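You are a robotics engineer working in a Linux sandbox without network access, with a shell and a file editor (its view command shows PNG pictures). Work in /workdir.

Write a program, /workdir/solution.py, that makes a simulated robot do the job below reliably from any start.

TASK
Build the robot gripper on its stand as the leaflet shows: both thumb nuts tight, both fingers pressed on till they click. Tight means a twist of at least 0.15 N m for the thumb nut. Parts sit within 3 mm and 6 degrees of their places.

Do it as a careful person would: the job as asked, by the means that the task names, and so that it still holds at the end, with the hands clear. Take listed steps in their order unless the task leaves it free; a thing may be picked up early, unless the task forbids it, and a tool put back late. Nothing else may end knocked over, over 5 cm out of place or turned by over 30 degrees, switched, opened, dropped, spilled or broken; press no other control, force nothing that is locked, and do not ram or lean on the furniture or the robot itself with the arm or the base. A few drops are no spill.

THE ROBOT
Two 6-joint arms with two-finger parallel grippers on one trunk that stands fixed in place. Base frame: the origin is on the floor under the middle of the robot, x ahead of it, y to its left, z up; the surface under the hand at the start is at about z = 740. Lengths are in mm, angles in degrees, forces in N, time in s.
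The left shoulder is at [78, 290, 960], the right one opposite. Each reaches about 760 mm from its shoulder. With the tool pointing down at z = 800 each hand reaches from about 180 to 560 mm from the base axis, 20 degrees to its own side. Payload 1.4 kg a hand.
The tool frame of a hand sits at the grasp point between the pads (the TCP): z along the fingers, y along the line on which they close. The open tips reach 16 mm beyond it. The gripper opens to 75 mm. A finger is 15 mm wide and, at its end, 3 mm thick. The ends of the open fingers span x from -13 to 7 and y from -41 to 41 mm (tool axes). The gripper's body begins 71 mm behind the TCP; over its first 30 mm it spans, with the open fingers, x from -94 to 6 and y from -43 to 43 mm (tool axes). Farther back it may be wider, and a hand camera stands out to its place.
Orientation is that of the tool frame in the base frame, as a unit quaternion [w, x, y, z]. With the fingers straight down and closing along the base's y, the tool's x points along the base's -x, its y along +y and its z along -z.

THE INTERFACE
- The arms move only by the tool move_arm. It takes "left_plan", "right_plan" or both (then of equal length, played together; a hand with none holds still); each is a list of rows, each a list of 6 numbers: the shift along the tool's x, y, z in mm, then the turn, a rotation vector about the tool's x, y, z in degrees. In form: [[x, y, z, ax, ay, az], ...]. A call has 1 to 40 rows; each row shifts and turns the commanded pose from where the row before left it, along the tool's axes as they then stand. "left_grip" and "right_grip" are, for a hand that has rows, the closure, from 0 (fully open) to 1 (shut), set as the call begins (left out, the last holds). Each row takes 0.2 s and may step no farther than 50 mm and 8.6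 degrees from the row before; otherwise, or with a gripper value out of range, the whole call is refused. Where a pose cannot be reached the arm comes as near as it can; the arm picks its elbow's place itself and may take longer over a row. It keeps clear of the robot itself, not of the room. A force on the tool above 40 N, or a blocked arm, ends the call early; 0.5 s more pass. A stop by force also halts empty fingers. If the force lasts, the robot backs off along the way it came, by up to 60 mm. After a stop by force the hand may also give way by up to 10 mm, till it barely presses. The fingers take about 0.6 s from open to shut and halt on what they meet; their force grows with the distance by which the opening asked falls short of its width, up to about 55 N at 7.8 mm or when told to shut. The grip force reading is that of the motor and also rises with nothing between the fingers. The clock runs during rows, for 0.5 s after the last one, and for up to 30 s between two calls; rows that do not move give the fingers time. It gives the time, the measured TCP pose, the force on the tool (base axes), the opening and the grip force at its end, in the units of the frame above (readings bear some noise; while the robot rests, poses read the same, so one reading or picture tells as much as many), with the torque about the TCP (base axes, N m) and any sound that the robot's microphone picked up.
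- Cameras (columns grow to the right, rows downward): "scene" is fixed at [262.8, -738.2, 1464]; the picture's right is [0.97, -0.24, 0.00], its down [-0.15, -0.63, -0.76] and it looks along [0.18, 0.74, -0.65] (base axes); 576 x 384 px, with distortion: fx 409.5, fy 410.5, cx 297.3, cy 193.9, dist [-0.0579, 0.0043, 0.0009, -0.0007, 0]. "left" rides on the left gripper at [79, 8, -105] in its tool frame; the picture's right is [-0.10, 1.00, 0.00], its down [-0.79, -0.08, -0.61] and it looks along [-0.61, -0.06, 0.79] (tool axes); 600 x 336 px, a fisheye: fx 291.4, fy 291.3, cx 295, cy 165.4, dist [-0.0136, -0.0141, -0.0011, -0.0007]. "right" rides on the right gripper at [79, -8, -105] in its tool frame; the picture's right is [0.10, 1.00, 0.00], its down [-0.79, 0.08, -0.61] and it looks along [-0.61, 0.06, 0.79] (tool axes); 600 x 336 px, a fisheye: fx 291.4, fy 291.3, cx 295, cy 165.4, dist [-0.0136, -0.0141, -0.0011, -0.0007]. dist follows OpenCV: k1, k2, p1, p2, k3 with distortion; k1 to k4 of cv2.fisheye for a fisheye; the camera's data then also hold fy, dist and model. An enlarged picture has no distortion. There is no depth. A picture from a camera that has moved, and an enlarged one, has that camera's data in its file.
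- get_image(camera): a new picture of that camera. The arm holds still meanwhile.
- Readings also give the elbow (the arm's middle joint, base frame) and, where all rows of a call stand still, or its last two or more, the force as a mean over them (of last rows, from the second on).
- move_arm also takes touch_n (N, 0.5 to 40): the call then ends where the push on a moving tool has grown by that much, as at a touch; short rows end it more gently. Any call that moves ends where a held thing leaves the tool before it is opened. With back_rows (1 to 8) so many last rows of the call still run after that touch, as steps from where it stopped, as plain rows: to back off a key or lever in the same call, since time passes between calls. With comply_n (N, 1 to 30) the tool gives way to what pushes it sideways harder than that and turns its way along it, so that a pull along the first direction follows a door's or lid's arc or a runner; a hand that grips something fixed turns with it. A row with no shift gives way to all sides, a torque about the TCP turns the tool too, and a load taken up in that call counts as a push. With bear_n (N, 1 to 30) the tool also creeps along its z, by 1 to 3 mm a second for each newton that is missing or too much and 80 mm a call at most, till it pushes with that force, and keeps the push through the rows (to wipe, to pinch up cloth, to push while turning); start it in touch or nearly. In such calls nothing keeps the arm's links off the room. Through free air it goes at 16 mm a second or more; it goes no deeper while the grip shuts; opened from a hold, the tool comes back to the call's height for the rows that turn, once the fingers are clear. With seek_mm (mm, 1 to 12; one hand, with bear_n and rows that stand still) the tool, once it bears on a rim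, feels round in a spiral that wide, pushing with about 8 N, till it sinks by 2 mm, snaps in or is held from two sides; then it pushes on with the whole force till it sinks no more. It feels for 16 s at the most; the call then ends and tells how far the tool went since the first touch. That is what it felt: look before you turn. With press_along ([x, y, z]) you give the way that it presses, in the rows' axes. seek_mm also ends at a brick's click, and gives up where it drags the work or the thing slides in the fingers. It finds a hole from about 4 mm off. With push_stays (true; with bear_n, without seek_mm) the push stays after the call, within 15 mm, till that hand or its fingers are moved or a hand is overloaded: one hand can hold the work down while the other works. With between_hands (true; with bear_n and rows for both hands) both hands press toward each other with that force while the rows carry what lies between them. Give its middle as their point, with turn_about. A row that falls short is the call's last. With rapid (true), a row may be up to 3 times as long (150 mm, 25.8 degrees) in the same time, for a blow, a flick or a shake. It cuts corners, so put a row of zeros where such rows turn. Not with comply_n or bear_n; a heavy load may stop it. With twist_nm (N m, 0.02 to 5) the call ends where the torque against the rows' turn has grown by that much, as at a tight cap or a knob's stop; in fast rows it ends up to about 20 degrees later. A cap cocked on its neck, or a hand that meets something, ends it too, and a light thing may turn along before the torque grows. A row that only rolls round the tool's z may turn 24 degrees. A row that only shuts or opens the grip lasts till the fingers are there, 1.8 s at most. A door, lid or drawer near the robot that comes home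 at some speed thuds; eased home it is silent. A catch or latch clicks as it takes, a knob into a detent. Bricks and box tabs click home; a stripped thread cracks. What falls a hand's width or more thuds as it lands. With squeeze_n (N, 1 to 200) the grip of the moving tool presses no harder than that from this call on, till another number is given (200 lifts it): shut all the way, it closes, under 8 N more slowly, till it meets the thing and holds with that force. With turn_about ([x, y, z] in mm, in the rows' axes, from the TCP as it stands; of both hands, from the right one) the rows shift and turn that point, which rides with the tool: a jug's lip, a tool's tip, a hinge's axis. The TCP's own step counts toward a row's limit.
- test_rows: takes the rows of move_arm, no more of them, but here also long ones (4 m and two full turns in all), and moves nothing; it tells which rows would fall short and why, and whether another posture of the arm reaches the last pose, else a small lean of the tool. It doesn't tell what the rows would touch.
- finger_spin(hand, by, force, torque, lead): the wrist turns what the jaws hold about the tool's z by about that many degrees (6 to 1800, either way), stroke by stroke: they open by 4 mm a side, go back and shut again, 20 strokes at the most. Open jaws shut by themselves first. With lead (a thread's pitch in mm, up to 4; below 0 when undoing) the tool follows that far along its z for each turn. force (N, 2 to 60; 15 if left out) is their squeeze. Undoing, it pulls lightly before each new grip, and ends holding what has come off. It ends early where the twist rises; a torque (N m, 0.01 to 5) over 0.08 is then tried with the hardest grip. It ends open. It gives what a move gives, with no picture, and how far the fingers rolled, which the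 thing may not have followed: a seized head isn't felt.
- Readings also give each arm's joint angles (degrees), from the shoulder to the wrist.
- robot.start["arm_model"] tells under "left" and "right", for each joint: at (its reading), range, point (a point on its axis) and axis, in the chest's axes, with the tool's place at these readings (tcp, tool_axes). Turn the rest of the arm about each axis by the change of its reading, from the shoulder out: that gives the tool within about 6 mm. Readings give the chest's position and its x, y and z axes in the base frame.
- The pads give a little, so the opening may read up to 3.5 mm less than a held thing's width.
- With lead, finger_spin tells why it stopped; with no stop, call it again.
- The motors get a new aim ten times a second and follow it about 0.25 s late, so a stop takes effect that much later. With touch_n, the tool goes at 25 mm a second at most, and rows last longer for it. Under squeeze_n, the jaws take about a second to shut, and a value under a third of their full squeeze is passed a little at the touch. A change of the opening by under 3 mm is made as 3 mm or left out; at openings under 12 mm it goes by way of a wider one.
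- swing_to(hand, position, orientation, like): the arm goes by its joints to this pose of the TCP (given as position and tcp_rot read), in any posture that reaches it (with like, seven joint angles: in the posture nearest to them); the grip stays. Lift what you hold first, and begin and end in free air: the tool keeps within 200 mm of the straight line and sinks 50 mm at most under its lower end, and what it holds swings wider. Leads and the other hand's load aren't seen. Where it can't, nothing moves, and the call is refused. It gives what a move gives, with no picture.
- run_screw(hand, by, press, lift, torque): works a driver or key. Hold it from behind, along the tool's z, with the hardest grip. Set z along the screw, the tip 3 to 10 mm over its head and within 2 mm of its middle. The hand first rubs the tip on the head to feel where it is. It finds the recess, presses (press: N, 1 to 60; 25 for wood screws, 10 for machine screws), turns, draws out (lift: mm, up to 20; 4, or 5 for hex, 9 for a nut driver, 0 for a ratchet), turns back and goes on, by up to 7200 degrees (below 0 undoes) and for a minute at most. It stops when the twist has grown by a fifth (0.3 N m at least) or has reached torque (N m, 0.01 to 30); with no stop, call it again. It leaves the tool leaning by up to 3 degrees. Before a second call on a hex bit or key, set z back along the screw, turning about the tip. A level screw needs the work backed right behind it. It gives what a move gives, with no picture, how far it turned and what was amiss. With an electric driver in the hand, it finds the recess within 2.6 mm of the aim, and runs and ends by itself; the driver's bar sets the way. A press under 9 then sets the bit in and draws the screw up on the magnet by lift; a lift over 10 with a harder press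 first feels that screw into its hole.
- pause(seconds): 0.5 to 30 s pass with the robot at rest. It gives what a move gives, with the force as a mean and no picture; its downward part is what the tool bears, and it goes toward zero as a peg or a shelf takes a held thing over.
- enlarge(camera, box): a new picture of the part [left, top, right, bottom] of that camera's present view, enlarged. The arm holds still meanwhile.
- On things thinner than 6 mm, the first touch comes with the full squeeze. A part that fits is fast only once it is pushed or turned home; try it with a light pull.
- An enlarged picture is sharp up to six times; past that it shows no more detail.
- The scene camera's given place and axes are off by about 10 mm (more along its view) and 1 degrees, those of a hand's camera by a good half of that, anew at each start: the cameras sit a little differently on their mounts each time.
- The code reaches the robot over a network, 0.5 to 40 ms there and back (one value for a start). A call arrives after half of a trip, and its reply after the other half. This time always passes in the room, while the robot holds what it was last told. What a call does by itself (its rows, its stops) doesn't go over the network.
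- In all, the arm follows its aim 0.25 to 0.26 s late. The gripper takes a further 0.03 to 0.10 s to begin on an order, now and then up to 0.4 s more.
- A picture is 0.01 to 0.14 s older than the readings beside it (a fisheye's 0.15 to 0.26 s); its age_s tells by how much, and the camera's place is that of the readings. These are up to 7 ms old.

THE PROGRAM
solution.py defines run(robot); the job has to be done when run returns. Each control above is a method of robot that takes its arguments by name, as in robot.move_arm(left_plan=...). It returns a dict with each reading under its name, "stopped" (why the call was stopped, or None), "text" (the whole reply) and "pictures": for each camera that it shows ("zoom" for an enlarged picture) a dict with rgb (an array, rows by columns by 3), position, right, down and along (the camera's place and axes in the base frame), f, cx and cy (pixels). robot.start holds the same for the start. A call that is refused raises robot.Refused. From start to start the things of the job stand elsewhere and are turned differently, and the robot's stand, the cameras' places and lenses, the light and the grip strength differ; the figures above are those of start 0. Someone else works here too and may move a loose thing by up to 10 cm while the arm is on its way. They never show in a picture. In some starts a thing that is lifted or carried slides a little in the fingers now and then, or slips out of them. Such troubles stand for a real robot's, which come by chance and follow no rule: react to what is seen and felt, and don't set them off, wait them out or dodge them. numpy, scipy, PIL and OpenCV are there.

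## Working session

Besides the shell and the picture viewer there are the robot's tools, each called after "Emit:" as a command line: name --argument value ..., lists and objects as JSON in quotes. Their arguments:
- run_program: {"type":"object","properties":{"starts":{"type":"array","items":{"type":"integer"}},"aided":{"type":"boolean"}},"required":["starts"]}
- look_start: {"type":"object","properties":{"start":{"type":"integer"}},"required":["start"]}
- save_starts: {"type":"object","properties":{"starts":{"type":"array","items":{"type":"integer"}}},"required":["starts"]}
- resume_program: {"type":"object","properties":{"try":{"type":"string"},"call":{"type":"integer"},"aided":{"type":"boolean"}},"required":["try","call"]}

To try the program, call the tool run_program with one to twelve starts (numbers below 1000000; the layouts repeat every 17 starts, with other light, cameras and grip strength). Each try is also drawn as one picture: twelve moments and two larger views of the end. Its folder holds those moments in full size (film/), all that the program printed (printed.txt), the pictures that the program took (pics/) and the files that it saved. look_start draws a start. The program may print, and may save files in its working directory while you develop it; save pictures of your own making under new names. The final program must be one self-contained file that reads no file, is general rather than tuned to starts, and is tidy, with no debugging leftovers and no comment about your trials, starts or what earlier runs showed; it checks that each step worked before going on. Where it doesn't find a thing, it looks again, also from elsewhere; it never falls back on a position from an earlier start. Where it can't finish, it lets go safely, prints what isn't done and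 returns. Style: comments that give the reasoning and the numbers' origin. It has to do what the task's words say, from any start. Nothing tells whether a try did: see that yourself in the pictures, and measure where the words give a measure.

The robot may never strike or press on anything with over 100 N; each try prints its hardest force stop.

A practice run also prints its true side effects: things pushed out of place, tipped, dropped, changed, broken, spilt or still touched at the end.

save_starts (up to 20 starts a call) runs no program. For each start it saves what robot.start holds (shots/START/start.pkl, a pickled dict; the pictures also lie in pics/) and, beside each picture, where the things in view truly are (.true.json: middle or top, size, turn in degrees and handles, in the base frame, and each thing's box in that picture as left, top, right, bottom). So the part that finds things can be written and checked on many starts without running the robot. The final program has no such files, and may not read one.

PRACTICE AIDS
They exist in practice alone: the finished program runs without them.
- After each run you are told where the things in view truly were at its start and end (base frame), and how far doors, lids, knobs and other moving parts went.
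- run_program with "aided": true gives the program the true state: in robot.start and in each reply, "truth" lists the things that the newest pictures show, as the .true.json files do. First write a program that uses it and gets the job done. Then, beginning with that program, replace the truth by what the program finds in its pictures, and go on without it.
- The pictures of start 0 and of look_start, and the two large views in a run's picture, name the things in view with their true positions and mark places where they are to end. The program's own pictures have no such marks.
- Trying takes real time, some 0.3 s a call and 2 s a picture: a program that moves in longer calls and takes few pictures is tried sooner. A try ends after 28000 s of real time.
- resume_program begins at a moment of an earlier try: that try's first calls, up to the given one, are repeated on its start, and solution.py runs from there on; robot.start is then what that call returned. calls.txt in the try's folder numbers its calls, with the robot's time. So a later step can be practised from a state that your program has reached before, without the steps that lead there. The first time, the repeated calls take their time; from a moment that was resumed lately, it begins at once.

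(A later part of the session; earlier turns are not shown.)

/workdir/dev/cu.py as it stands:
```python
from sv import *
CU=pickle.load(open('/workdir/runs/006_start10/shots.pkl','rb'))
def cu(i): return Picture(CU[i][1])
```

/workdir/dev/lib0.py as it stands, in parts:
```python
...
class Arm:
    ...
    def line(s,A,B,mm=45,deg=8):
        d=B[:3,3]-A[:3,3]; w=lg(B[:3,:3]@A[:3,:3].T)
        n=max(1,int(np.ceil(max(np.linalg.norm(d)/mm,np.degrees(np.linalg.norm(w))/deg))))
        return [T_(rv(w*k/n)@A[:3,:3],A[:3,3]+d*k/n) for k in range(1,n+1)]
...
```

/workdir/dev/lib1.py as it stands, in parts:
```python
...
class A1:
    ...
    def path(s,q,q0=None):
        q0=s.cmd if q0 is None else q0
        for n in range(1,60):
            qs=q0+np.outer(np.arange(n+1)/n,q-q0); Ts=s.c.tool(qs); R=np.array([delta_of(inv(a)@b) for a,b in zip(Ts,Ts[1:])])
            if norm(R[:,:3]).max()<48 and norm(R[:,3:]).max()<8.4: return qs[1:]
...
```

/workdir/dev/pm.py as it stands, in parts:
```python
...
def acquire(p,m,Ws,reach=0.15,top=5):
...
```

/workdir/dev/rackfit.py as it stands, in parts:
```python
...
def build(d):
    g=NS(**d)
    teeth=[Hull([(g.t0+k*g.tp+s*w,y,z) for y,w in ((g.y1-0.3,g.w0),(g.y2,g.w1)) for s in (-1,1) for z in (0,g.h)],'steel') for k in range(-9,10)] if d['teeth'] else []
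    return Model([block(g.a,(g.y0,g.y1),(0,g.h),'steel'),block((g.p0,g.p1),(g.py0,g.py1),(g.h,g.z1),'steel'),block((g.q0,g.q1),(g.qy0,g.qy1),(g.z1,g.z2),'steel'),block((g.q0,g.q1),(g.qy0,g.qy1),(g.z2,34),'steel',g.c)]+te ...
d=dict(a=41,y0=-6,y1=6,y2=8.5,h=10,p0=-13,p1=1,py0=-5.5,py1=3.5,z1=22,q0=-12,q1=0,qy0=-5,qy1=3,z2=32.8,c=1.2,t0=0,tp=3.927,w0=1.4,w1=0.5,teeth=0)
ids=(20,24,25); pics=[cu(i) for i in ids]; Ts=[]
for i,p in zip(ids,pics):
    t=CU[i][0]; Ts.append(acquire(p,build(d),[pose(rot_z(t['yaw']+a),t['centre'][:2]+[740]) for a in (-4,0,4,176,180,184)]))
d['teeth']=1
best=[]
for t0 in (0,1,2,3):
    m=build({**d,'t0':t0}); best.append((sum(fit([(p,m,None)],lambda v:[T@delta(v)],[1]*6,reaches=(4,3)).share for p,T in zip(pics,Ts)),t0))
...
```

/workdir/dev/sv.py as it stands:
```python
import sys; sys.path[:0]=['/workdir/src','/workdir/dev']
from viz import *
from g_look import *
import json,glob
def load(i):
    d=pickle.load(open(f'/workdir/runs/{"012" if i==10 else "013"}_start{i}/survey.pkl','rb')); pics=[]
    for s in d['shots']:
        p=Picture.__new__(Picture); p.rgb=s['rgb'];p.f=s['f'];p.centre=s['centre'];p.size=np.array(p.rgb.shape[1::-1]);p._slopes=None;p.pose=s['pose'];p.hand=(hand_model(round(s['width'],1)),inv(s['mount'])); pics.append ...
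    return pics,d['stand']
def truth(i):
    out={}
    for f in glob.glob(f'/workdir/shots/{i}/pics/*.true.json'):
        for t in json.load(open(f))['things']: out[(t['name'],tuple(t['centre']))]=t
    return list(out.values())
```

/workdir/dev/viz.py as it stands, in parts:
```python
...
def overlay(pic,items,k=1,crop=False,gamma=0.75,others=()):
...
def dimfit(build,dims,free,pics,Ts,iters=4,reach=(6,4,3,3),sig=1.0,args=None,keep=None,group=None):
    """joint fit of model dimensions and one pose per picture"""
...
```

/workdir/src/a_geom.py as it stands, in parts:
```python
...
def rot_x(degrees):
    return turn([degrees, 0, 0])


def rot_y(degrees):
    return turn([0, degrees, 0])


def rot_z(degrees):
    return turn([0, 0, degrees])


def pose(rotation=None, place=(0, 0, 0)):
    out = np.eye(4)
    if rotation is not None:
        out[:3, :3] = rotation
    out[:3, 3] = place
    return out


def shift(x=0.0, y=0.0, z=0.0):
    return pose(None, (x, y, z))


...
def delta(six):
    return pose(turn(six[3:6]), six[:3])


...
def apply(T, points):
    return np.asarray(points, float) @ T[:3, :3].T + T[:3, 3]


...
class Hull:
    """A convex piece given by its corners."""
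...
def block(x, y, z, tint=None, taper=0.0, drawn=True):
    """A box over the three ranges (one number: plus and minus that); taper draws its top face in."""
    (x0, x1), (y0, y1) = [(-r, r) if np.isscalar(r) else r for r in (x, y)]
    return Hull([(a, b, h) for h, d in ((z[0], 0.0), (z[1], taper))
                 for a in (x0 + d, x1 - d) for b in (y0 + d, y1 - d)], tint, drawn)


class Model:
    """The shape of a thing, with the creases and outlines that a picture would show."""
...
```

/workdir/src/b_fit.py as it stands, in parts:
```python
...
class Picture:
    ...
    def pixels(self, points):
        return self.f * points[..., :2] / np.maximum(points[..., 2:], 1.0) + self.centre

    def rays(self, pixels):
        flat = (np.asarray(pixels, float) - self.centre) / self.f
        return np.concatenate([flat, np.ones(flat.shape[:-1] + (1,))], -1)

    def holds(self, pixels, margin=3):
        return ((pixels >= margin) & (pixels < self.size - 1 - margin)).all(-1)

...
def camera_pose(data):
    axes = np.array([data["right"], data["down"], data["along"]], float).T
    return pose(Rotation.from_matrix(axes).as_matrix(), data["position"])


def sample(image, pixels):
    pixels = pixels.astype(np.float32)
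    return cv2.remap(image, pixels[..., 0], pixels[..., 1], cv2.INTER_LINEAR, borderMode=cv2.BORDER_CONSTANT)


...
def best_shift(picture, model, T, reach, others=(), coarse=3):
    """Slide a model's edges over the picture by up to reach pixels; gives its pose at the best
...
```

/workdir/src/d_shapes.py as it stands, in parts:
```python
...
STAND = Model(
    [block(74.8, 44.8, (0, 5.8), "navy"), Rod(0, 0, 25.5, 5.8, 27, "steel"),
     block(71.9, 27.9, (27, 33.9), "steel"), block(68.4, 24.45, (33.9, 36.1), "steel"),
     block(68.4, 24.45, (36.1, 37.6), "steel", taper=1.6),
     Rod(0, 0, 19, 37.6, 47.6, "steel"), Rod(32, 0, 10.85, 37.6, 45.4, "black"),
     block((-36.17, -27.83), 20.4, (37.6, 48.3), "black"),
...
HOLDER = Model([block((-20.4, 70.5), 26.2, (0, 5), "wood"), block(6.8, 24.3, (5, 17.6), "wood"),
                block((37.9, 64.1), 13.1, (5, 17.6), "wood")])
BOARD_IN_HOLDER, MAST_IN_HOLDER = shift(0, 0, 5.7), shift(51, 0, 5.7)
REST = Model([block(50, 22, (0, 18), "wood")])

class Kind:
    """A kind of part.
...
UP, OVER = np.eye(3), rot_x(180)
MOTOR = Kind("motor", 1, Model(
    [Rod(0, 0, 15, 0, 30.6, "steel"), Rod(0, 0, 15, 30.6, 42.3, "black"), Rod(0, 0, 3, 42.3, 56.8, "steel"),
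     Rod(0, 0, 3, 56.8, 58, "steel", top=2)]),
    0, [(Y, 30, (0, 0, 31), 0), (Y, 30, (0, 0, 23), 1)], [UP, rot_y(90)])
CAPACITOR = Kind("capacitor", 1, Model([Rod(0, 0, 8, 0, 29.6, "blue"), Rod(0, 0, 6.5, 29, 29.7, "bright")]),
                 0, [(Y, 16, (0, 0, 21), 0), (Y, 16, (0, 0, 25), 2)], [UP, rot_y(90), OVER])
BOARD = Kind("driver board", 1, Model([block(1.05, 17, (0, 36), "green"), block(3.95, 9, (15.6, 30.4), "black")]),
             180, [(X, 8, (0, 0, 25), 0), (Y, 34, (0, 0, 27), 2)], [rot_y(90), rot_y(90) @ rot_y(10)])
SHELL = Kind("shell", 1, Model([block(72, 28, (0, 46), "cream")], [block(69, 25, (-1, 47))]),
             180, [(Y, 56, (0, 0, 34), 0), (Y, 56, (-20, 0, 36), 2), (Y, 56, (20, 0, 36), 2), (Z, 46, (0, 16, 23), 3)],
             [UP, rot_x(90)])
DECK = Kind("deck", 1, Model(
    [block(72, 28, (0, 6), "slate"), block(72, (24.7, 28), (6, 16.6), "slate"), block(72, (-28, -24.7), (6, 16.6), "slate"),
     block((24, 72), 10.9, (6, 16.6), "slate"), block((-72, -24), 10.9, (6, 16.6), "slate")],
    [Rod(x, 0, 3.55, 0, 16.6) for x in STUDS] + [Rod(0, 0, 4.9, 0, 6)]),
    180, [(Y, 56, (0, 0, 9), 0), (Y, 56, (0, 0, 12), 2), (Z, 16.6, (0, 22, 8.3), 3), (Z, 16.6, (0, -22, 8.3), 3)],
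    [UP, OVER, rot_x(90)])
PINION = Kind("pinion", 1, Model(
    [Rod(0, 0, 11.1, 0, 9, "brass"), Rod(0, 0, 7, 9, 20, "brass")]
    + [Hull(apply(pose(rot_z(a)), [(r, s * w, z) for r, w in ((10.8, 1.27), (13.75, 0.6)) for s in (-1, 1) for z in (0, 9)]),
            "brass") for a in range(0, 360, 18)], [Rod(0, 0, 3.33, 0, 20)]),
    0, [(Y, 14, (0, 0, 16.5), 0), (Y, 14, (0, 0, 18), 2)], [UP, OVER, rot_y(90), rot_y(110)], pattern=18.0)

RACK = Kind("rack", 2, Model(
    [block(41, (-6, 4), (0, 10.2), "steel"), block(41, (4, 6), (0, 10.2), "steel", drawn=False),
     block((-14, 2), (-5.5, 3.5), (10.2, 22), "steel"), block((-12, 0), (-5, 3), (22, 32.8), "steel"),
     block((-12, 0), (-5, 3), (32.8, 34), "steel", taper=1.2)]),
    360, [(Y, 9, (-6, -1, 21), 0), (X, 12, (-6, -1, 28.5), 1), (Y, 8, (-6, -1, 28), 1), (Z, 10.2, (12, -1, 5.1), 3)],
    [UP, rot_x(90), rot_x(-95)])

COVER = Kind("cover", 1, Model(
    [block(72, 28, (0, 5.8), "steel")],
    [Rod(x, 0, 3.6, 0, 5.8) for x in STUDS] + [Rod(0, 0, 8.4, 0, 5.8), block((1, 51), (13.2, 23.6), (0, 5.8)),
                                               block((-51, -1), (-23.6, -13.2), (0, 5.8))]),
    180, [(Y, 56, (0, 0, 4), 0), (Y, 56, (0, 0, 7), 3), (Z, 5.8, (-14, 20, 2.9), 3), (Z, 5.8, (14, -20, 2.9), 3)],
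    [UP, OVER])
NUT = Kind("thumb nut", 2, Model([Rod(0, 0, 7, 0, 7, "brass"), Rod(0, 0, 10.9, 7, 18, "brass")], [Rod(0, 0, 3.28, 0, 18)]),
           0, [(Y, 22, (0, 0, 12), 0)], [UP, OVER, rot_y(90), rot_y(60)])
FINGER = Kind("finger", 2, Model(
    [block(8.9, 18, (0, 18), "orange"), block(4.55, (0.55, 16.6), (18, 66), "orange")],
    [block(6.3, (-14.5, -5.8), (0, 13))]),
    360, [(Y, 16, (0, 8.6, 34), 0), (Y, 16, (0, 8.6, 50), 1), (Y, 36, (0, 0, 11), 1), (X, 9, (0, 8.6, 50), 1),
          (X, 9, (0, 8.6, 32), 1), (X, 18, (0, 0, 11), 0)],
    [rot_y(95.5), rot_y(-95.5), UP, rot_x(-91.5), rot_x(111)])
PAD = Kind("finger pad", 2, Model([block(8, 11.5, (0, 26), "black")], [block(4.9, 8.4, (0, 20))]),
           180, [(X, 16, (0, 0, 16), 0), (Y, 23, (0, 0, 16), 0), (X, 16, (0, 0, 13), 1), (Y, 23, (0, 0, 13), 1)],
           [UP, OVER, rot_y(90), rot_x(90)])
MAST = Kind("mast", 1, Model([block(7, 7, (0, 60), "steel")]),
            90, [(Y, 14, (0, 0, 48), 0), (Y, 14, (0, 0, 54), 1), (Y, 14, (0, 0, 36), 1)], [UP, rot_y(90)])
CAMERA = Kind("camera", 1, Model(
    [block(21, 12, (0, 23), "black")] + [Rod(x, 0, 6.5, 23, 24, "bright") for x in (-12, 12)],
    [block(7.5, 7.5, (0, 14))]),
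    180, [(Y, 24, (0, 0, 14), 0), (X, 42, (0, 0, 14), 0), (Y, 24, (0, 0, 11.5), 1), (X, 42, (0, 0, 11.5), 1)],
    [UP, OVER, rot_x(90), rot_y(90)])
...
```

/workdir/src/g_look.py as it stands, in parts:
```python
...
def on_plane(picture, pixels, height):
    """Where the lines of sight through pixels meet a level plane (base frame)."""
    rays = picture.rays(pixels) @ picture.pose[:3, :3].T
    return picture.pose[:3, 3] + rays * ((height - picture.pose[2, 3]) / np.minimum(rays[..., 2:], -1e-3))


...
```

View /workdir/tmp/m.png

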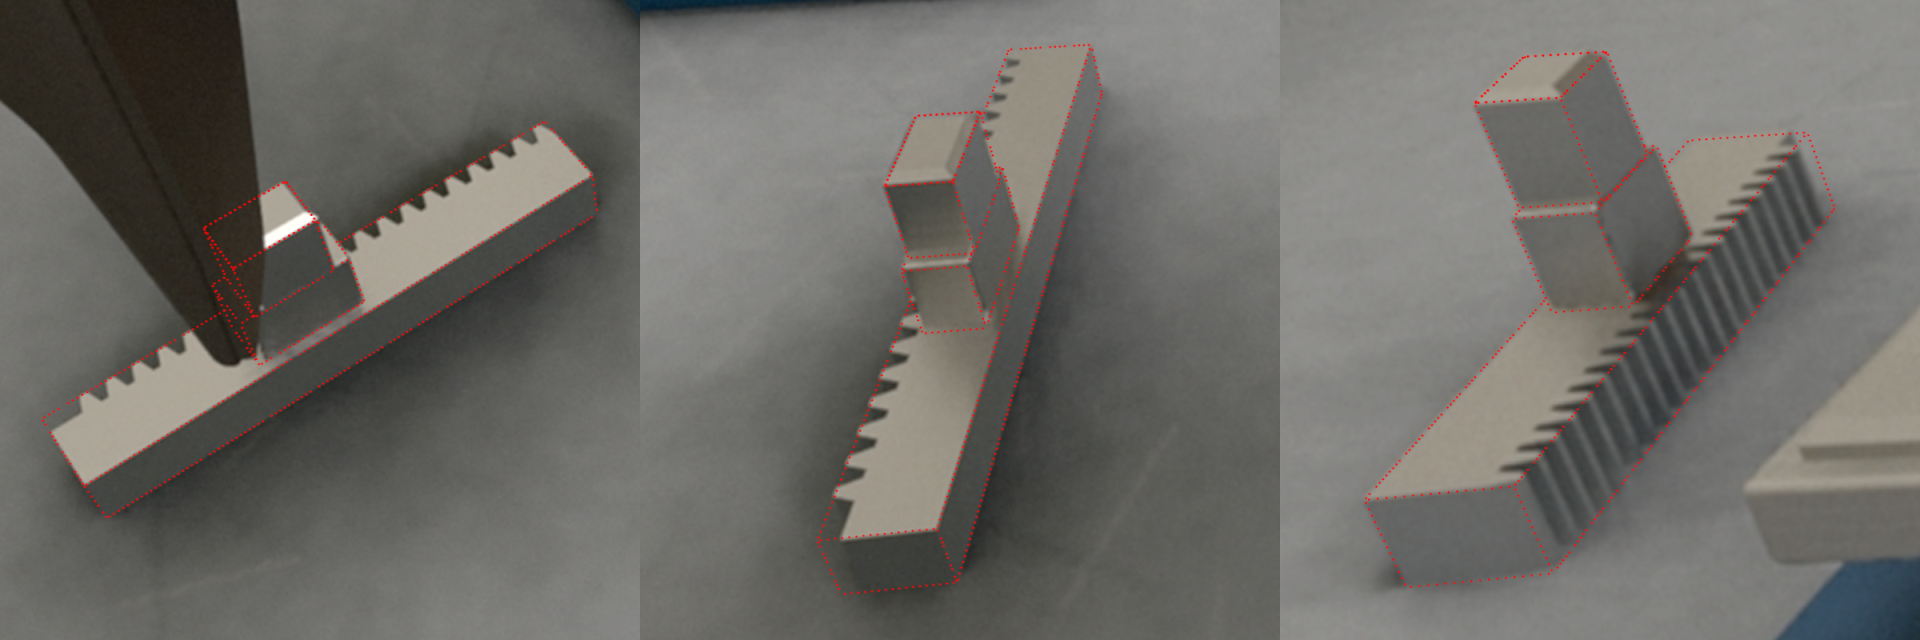

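```bash
cd /workdir; python - <<'E'
s=open('dev/rackfit.py').read()
s=s.replace("y1=6,y2=8.5","y1=3.7,y2=6.4").replace("p0=-13,p1=1,py0=-5.5,py1=3.5","p0=-13,p1=2,py0=-4.5,py1=3.5").replace("qy0=-5,qy1=3","qy0=-4.5,qy1=3.3")
s=s.replace("for k in range(-9,10)]","for k in range(-9,11)]").replace("for t0 in (0,1,2,3)","for t0 in (-3,-2.5,-2,-1.5,-1,-0.5,0,0.5)")
s=s.replace("block((g.q0,g.q1),(g.qy0,g.qy1),(g.z2,34),'steel',g.c)]","Hull([(x,y,z) for z,c,e in ((g.z2,0,0),(34,g.c,g.cx)) for x in (g.q0+e,g.q1-e) for y in (g.qy0+c,g.qy1-c)],'steel')]").replace("c=1.2,","c=1.2,cx=0.3,").replace("'c',","'c','cx',")
s=s.replace("for a in (-4,0,4,176,180,184)]","for a in (-4,0,4)]")
open('dev/rackfit.py','w').write(s)
E
python dev/rackfit.py
```

```text
0.57 0.62 0.47 [(1.6624224127459215, -3), (1.5696063716209467, -2.5), (1.6324066023041142, -2), (1.6282508252450045, -1.5), (1.7221897268603952, -1), (1.8042551638499167, -0.5), (1.8426375284406369, 0), (1.8292385966127056, 0.5)]
y1=3.82(0.18) y2=6.17(0.18) h=10.26(0.19) p0=-14.28(0.25) p1=2.00(0.28) py0=-4.34(0.13) py1=3.29(0.22) z1=21.81(0.32) q0=-13.01(0.34) q1=-0.11(0.36) qy0=-4.81(0.20) qy1=2.55(0.22) z2=34.09(0.42) c=0.16(1.00) cx=0.24(0.85) t0=-0.89(0.23) tp=3.55(0.08) w0=1.75(0.29) w1=0.30(0.10)
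```

View /workdir/tmp/m.png

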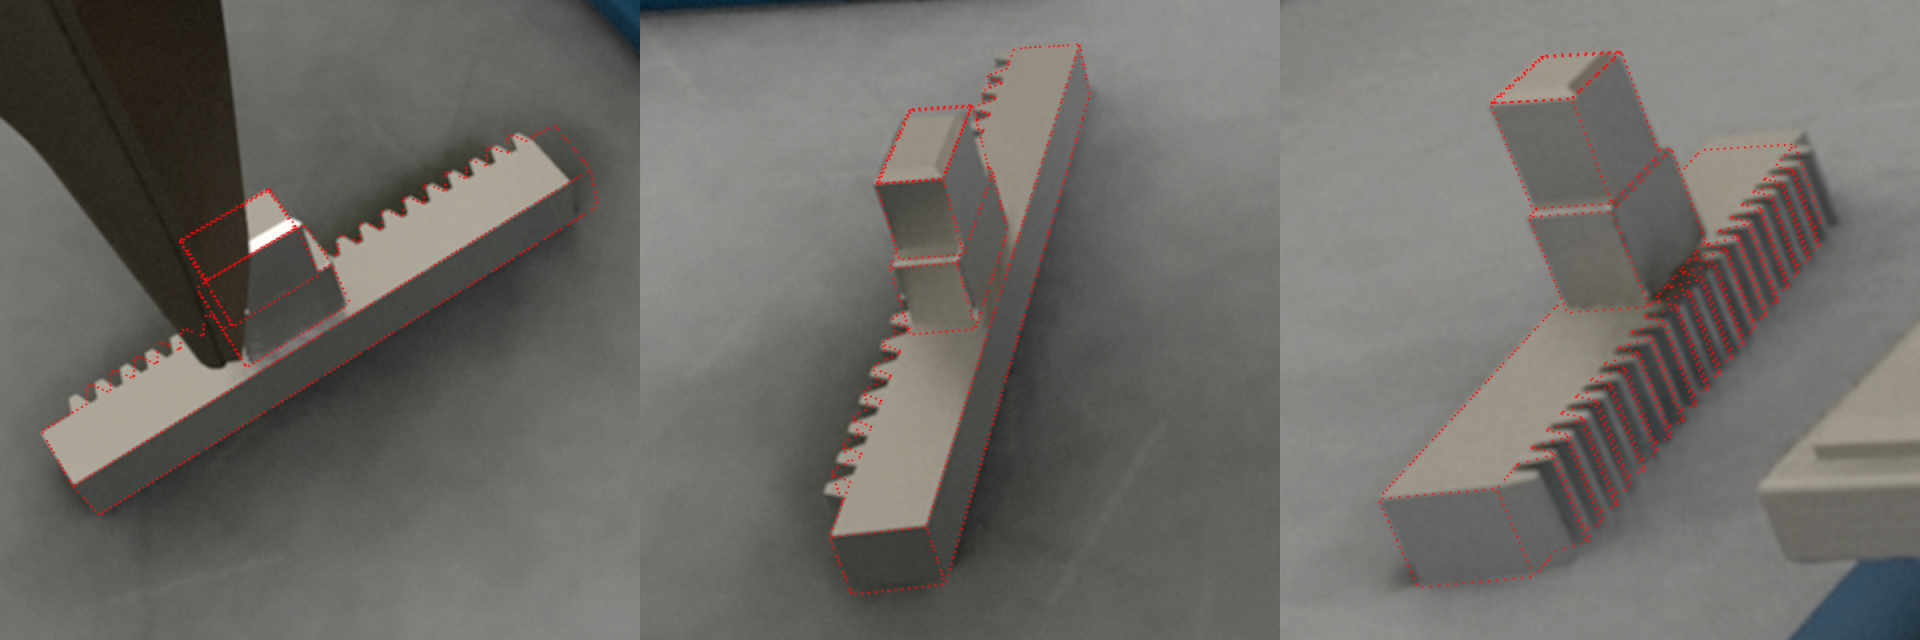

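```bash
cd /workdir; python - <<'E'
s=open('dev/rackfit.py').read()
a=s.index("d['teeth']=1")
s=s[:a]+'''
d['y1']=3.7
keep=lambda P:(P[:,1]<3)|(P[:,2]>11)|(np.abs(P[:,0])>40.9)
d,Ts=dimfit(build,d,['h','p0','p1','py0','py1','z1','q0','q1','qy0','qy1'],pics,Ts,iters=7,reach=(24,14,8,5,4,3),keep=keep)
d,Ts=dimfit(build,d,['y1','h','p0','p1','py0','py1','z1','q0','q1','qy0','qy1','z2','c','cx'],pics,Ts,iters=3,reach=(3,),keep=keep)
ims=[overlay(p,[(build(d),T)],crop=640,gamma=1)[::-1,::-1] for p,T in zip(pics,Ts)]
X,Y=np.meshgrid(np.arange(-48,48,.05),np.arange(9,-1,-.05)); 
rows=[sample(p.rgb,p.pixels(apply(T,np.stack([X,Y,0*X+d['h']],-1)))) for p,T in zip(pics,Ts)]
for r in rows:
    for x in range(-45,46,5): cv2.line(r,(int((x+48)*20),150),(int((x+48)*20),200),(255,0,0),1); cv2.putText(r,str(x),(int((x+48)*20),190),0,.5,(255,0,0))
    for y in (4,6): r[int((9-y)*20),::4]=(0,255,0)
cv2.imwrite('tmp/m.png',np.vstack([np.hstack(ims)]+rows)[...,::-1])
'''
s=s.replace("for a in (-4,0,4)]","for a in (-4,0,4)]").replace("Ts.append(acquire(p,build(d)","Ts.append(acquire(p,build({**d,'y1':6.3})")
open('dev/rackfit.py','w').write(s)
E
python dev/rackfit.py
```

```text
0.58 0.6 0.56 h=10.09(0.14) p0=-13.84(0.26) p1=3.05(0.27) py0=-4.13(0.13) py1=3.00(0.23) z1=20.95(0.18) q0=-13.75(0.29) q1=0.47(0.38) qy0=-4.21(0.23) qy1=3.80(0.25)
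y1=3.90(0.28) h=10.08(0.15) p0=-13.86(0.26) p1=3.10(0.24) py0=-4.13(0.13) py1=3.04(0.24) z1=21.00(0.19) q0=-13.76(0.24) q1=0.58(0.30) qy0=-4.19(0.23) qy1=3.79(0.25) z2=32.85(0.21) c=1.09(0.17) cx=0.42(0.26)
```

View /workdir/tmp/m.png

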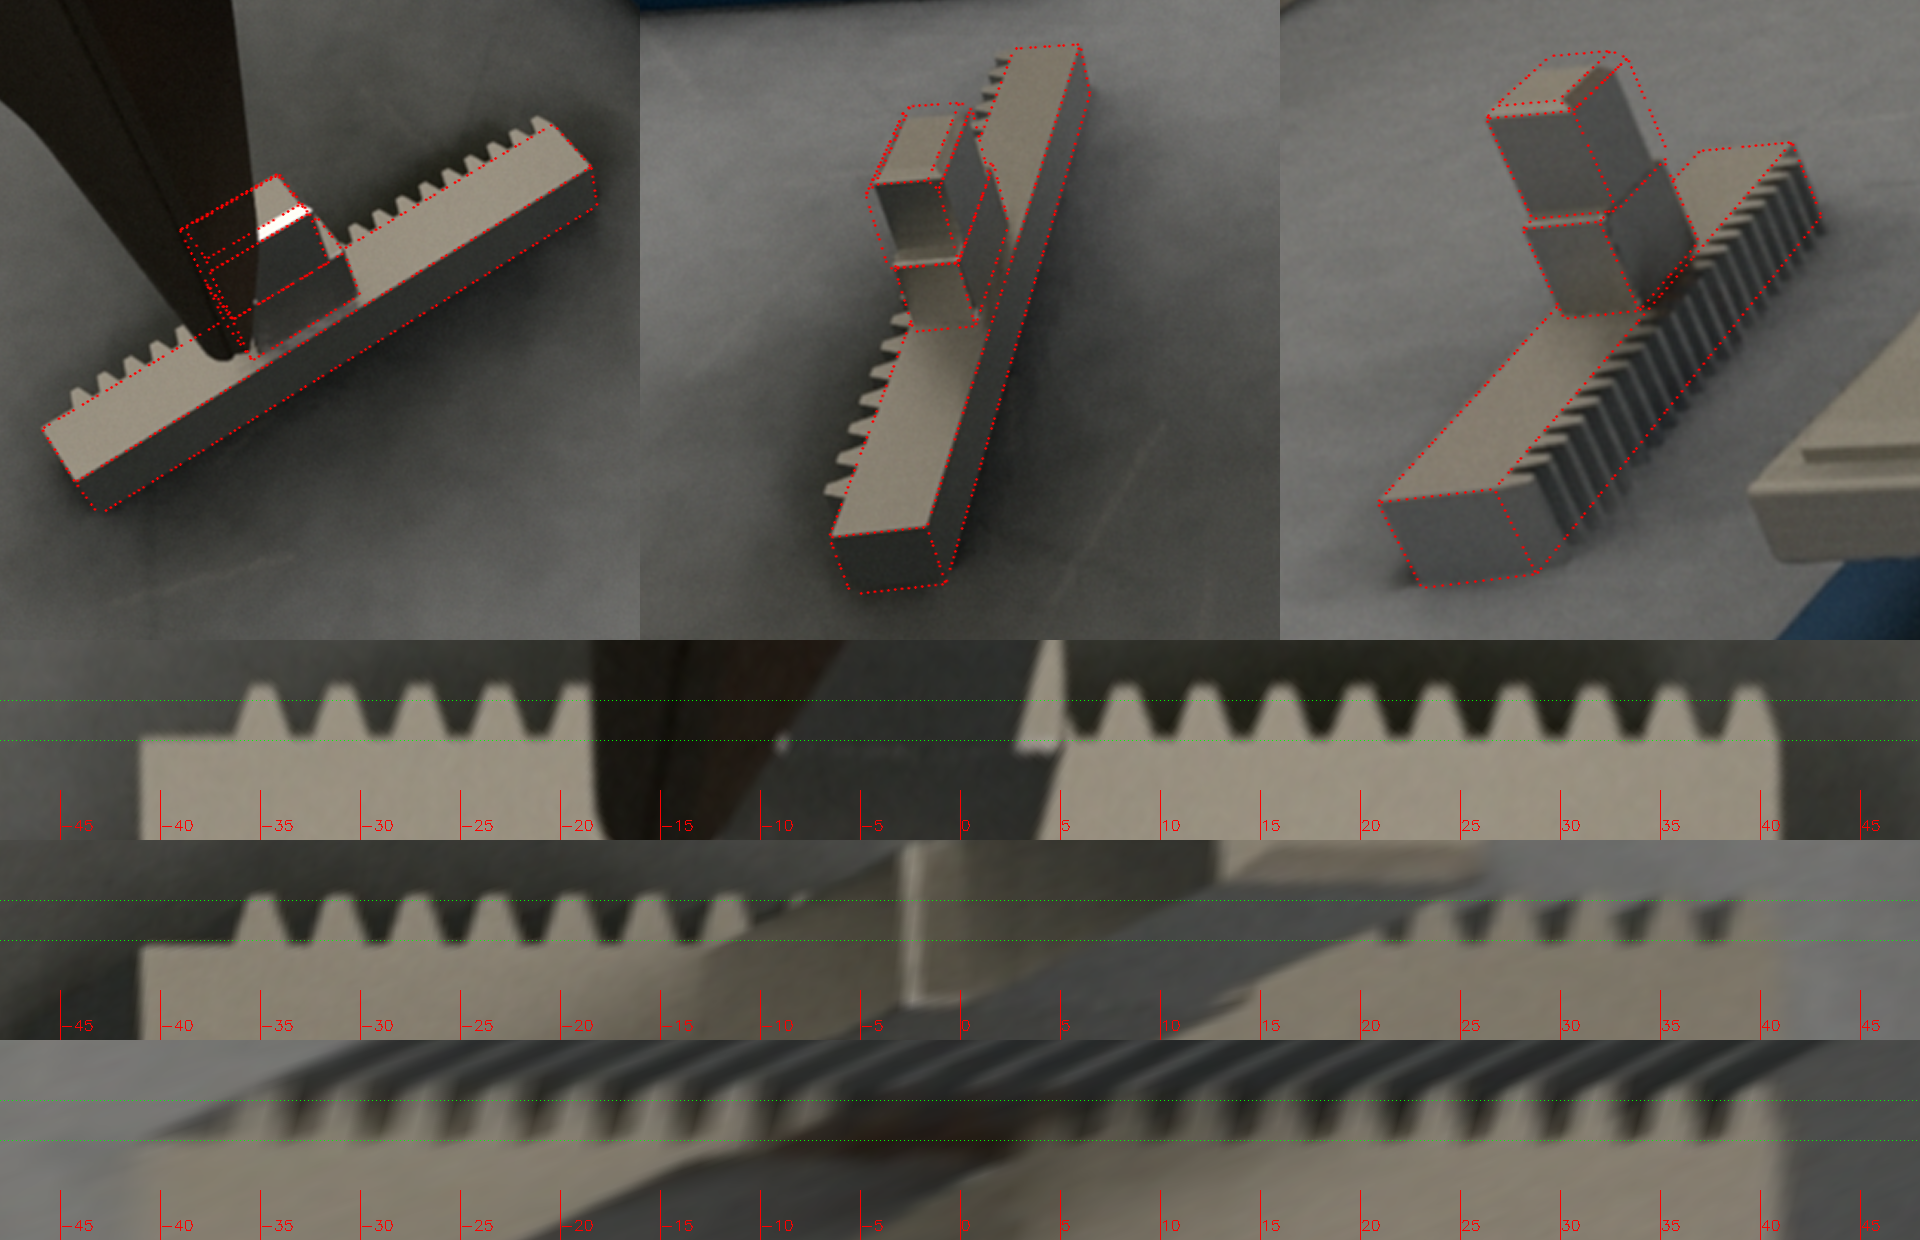

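```bash
cd /workdir; python - <<'E'
s=open('dev/rackfit.py').read()
a=s.index("d,Ts=dimfit(build,d,['y1','h'"); b=s.index("X,Y=np.meshgrid")
s=s[:a]+'''
d.update(teeth=1,t0=-35+9*3.92,tp=3.92,y0=-6.25,y1=3.65,y2=6.35,w0=1.5,w1=.5,q0=-11.7,q1=0.4,z1=22,qy0=-4.6,qy1=3.1,py0=-4.6,py1=3.1,z2=32.8,c=1.2,cx=0.05)
Ts=[T@shift(0,.25,0) for T in Ts]
d,Ts=dimfit(build,d,['y1','y2','h','p0','p1','py0','py1','z1','q0','q1','qy0','qy1','t0','tp'],pics,Ts,iters=4,reach=(4,3),sig=.4)
ims=[overlay(p,[(build(d),T@shift(0,0,0))],crop=1500,gamma=1)[::-1,::-1] for p,T in zip(pics,Ts)]
ims=[ims[0][350:990,400:1040],ims[1][200:840,400:1040],ims[2][100:740,400:1040]]
cv2.imwrite('tmp/m.png',np.hstack(ims)[...,::-1])
'''
open('dev/rackfit.py','w').write(s)
E
python dev/rackfit.py
```

```text
0.58 0.6 0.56 h=10.09(0.14) p0=-13.84(0.26) p1=3.05(0.27) py0=-4.13(0.13) py1=3.00(0.23) z1=20.95(0.18) q0=-13.75(0.29) q1=0.47(0.38) qy0=-4.21(0.23) qy1=3.80(0.25)
y1=3.96(0.13) y2=6.49(0.12) h=9.96(0.10) p0=-14.05(0.19) p1=2.78(0.19) py0=-4.49(0.12) py1=2.84(0.18) z1=21.29(0.17) q0=-10.66(0.24) q1=0.39(0.24) qy0=-4.57(0.17) qy1=3.48(0.17) t0=0.30(0.11) tp=3.92(0.10)
```

View /workdir/tmp/m.png

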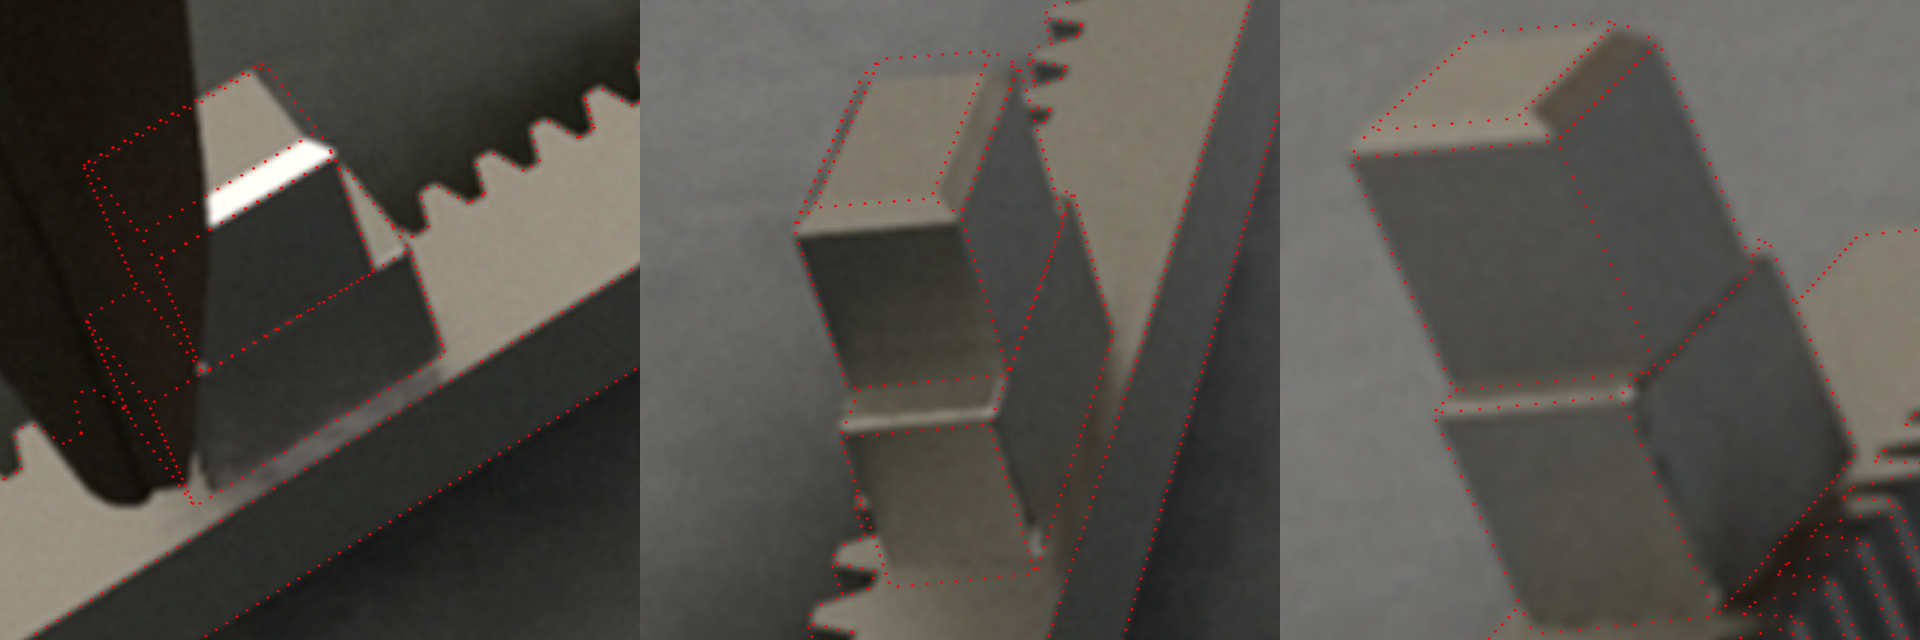

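```bash
cd /workdir; python - <<'E'
import sys; sys.path[:0]=['/workdir/dev']
from sv import *
im=cv2.imread('shots/0/pics/000_scene.png')[40:250,320:560]
cv2.imwrite('tmp/m.png',cv2.resize(im,None,fx=4,fy=4,interpolation=cv2.INTER_CUBIC))
print(open('shots/0/pics/000_scene.json').read()[:600])
E
```

```text
{"position": [262.8, -738.2, 1464.0], "right": [0.9712, -0.2383, 0.0], "down": [-0.1548, -0.6311, -0.7601], "along": [0.1811, 0.7382, -0.6498], "f": 409.5, "cx": 297.3, "cy": 193.9, "fy": 410.5, "dist": [-0.0579, 0.0043, 0.0009, -0.0007, 0], "model": "radial", "age_s": 0.025}
```

View /workdir/tmp/m.png

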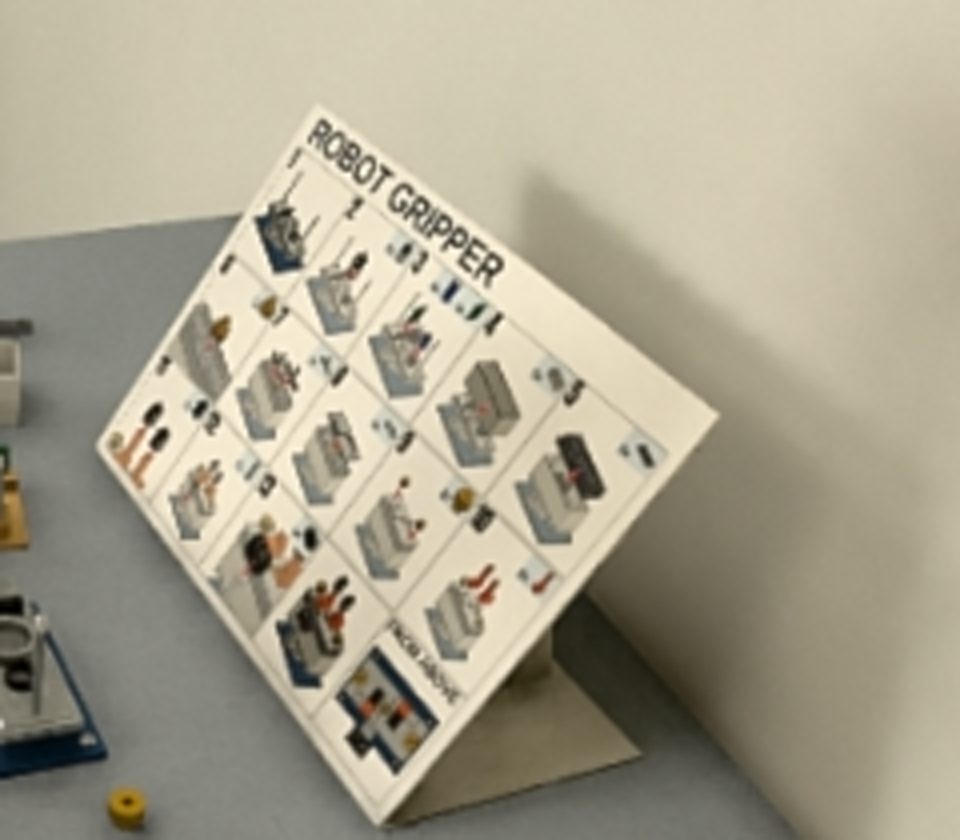

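```bash
cd /workdir; python - <<'E'
import sys; sys.path[:0]=['/workdir/dev']
from sv import *
j=json.load(open('shots/0/pics/000_scene.json'))
px=np.array([[96,448],[378,826],[718,414],[318,103]])/4+[320,40]
K=np.array([[j['f'],0,j['cx']],[0,j['fy'],j['cy']],[0,0,1]]); n=cv2.undistortPoints(px[:,None],K,np.array(j['dist'],float))[:,0]
C=camera_pose(j)
def f(v):
    x,y,a,w,h,l=v; T=pose(rot_z(a),(x,y,743))
    P=apply(inv(C)@T,[[-w,0,0],[w,0,0],[w,h*np.cos(l),h*np.sin(l)],[-w,h*np.cos(l),h*np.sin(l)]]); return (P[:,:2]/P[:,2:]-n).ravel()*400
r=least_squares(f,[690,50,-90,210,297,.9]); print(r.x,np.degrees(r.x[-1]),r.fun)
E
```

```text
[669.36  34.03 -84.79 205.48 298.3    1.05] 60.072740457963754 [ 0.01  0.1  -0.02 -0.1   0.02  0.1  -0.02 -0.11]
```

```bash
cd /workdir; python - <<'E'
s=open('src/d_shapes.py').read()
a=s.index('RACK = Kind('); b=s.index('COVER = Kind(')
s=s[:a]+'''RACK = Kind("rack", 2, Model(
    [block(41, (-6.25, 3.8), (0, 10), "steel"), block((-13.5, 2.5), (-4.5, 3.3), (10, 22), "steel"),
     block((-11.4, 0.4), (-4.5, 3.3), (22, 32.8), "steel"), block((-11.4, 0.4), (-4.5, 3.3), (32.8, 34), "steel", taper=1.2)]
    + [Hull([(x + s * w, y, z) for y, w in ((3.5, 1.5), (6.4, 0.5)) for s in (-1, 1) for z in (0, 10)], "steel")
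       for x in -35 + 3.92 * np.arange(20)]),
    360, [(Y, 8, (-5.5, -0.6, 21), 0), (X, 12, (-5.5, -0.6, 28.5), 1), (Y, 8, (-5.5, -0.6, 28), 1), (Z, 10, (12, -1, 5), 3)],
    [UP, rot_x(90), rot_x(-95)])

'''+s[b:]
s=s.replace('REST = Model([block(50, 22, (0, 18), "wood")])','''REST = Model([block(55, 25, (0, 4), "wood", drawn=False)]
             + [block(x, 25, (4, 18), "wood", drawn=False) for x in ((-55, -45), (45, 55))])

# The leaflet: an A3 card that leans back by 30 degrees over a foot. Its origin is at its lower edge.
EASEL = Hull([(x, y, z) for x in (-210, 210) for y, z in ((0, 0), (0, 3), (148, 260), (185, 0))])''')
open('src/d_shapes.py','w').write(s)
E
cat > dev/tints.py <<'E'
from sv import *
NAMES={'gear motor':MOTOR,'driver board':BOARD,'capacitor':CAPACITOR,'gripper shell':SHELL,'guide deck':DECK,'brass pinion':PINION,'slotted cover':COVER,'toothed rack':RACK,'finger pad':PAD,'camera mast':MAST,'wrist camera':CAMERA,'thumb nut':NUT,'gripper finger':FINGER}
if __name__=='__main__':
  from collections import defaultdict
  S=defaultdict(list); refs=[]
  for i in (0,1,2,3,4,5,6,7,8,10):
    pics,stand=load(i); tr=truth(i); row=[]
    for p in pics:
        logs=np.log(cv2.GaussianBlur(p.rgb.astype(np.float32),(0,0),1.0)+6)@np.array([[1,1,1],[3,0,-3],[-1.5,3,-1.5]],np.float32).T/3
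        g=np.stack(np.meshgrid(np.arange(0,600,6),np.arange(0,600,6)),-1).reshape(-1,2); w=apply(inv(stand),on_plane(p,g,740))
        H=inv(p.hand[1]); ok=(abs(w[:,0])<540)&(w[:,1]>-240)&(w[:,1]<np.where(abs(w[:,0])>300,300,140))&~np.isfinite(p.hand[0].hit(H[:3,3],p.rays(g)@H[:3,:3].T)[0])
        if ok.sum()<300: continue
        ref=np.median(logs[g[ok,1],g[ok,0]],0); row.append(ref)
        items=[(STAND,stand,'stand')]
        for t in tr:
            k=NAMES[t['name']]
            if k is FINGER: items+=[(k.model,pose(rot_z(t['yaw']+a),t['centre'])@pose(R)@shift(*-k.model.middle),k.name) for R in (rot_y(95),rot_y(-95)) for a in (0,90,180,270)]
            else: items.append((k.model,pose(rot_z(t['yaw']),t['centre'][:2]+[t['foot_top_z'][0]]),k.name))
            if k is BOARD: items.append((HOLDER,pose(rot_z(t['yaw']),t['centre'][:2]+[740]),'holder'))
        for m,W,name in items:
            T=inv(p.pose)@W
            if not p.holds(p.pixels(apply(T,m.middle)),40): continue
            T,s=best_shift(p,m,T,15,[p.hand]); f=fit([(p,m,lambda _:[p.hand])],lambda v:[T@delta(v)],[2]*6,reaches=(7,3)); T=T@delta(f.values)
            if f.share<0.55 or f.counts[0]<20: continue
            px=p.pixels(apply(T,m.corners)); q=np.random.uniform(px.min(0),px.max(0),(400,2)); q=q[p.holds(q)]
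            B=inv(T); t_,idx=m.hit(B[:3,3],p.rays(q)@B[:3,:3].T); ok=(idx>=0)&~np.isfinite(p.hand[0].hit(H[:3,3],p.rays(q)@H[:3,:3].T)[0])
            for (u,v),j in zip(q[ok].astype(int),idx[ok]): S[name,m.pieces[j].tint].append(logs[v,u]-ref)
    row=np.array(row); print(i,row[:8].mean(0),row[:8].std(0),row[-8:].mean(0),row[-8:].std(0))
  for k,v in sorted(S.items()):
    v=np.array(v); print(k,len(v),*np.percentile(v,[8,50,92],axis=0).T)
E
python dev/tints.py
```

```text
0 [5.07 0.04 0.02] [0.04 0.   0.  ] [ 4.98 -0.06  0.03] [0.04 0.   0.  ]
1 [4.95 0.03 0.02] [0.09 0.   0.  ] [4.69 0.03 0.02] [0.02 0.01 0.  ]
2 [4.86 0.01 0.01] [0.07 0.02 0.  ] [ 4.68 -0.   -0.  ] [0.08 0.01 0.  ]
3 [ 4.95 -0.03  0.01] [0.09 0.   0.  ] [ 4.73 -0.03  0.03] [0.08 0.01 0.  ]
4 [4.88 0.01 0.01] [0.06 0.01 0.  ] [4.76 0.05 0.  ] [0.06 0.01 0.  ]
5 [4.85 0.01 0.02] [0.06 0.   0.  ] [4.8  0.01 0.01] [0.05 0.   0.  ]
6 [ 4.84 -0.03  0.01] [0.06 0.   0.  ] [ 4.87 -0.02  0.  ] [0.05 0.01 0.  ]
7 [4.86 0.05 0.03] [0.07 0.   0.  ] [4.88 0.05 0.04] [0.06 0.01 0.  ]
8 [ 4.87 -0.03  0.01] [0.12 0.01 0.  ] [ 4.62 -0.05 -0.  ] [0.03 0.01 0.  ]
10 [4.85 0.03 0.01] [0.07 0.   0.  ] [ 4.73 -0.   -0.  ] [0.08 0.01 0.  ]
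('camera', 'black') 3547 [-2.42 -1.44 -0.76] [-0.11  0.13  0.45] [-0.05  0.01  0.12]
('camera', 'bright') 807 [-1.85 -0.43  0.32] [-0.09  0.1   0.22] [-0.2  -0.    0.02]
('capacitor', 'blue') 2498 [-1.63 -1.19 -0.1 ] [-2.02 -1.25 -0.17] [-0.13 -0.05  0.16]
('capacitor', 'bright') 1082 [-0.04  0.51  0.72] [-0.16  0.    0.13] [-0.07 -0.01  0.01]
('cover', 'steel') 2928 [-0.59  0.13  0.28] [0.08 0.13 0.39] [0.01 0.02 0.07]
('deck', 'slate') 3789 [-1.48 -0.53 -0.15] [-0.05  0.01  0.1 ] [-0.02 -0.01  0.02]
('driver board', 'black') 758 [-2.21 -1.72 -1.15] [0.11 0.79 1.2 ] [0.12 0.25 0.74]
('driver board', 'green') 1618 [-1.64 -0.86 -0.12] [-0.48  0.58  1.34] [0.13 0.62 1.22]
('finger', 'orange') 4541 [-1.37 -0.57 -0.07] [0.33 2.   2.7 ] [-0.15  0.14  0.46]
('finger pad', 'black') 7844 [-2.61 -1.98 -0.95] [0.02 0.31 0.57] [-0.07  0.    0.1 ]
('holder', 'wood') 3315 [-0.87 -0.22  0.08] [0.33 0.79 1.31] [0.06 0.15 0.39]
('mast', 'steel') 2407 [-0.55 -0.28  0.22] [0.03 0.22 1.08] [0.   0.02 0.25]
('motor', 'black') 2380 [-2.29 -1.36 -0.84] [0.06 0.22 0.54] [-0.02  0.03  0.1 ]
('motor', 'steel') 1766 [-1.52 -0.59 -0.04] [-0.08  0.01  0.15] [-0.    0.02  0.06]
('pinion', 'brass') 814 [-1.3  -0.35  0.09] [0.78 1.63 2.62] [0.2  0.53 0.97]
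('rack', 'steel') 1798 [-0.6   0.05  0.61] [-0.04  0.06  0.13] [-0.01  0.    0.02]
('shell', 'cream') 2301 [-0.77  0.12  0.51] [0.08 0.14 0.23] [0.01 0.02 0.06]
('stand', 'black') 194 [-2.56 -1.8  -0.93] [0.14 0.28 0.59] [-0.01  0.03  0.13]
('stand', 'bright') 33 [-0.09  0.2   0.52] [0.03 0.08 0.13] [-0.01 -0.    0.01]
('stand', 'navy') 844 [-2.04 -1.29 -0.69] [-1.36 -0.99 -0.37] [0.02 0.14 0.28]
('stand', 'steel') 1694 [-0.91 -0.11  0.23] [-0.16  0.1   0.15] [-0.01  0.01  0.03]
('thumb nut', 'brass') 9952 [-1.32 -0.64 -0.25] [0.85 2.07 2.53] [0.21 0.74 0.97]
```

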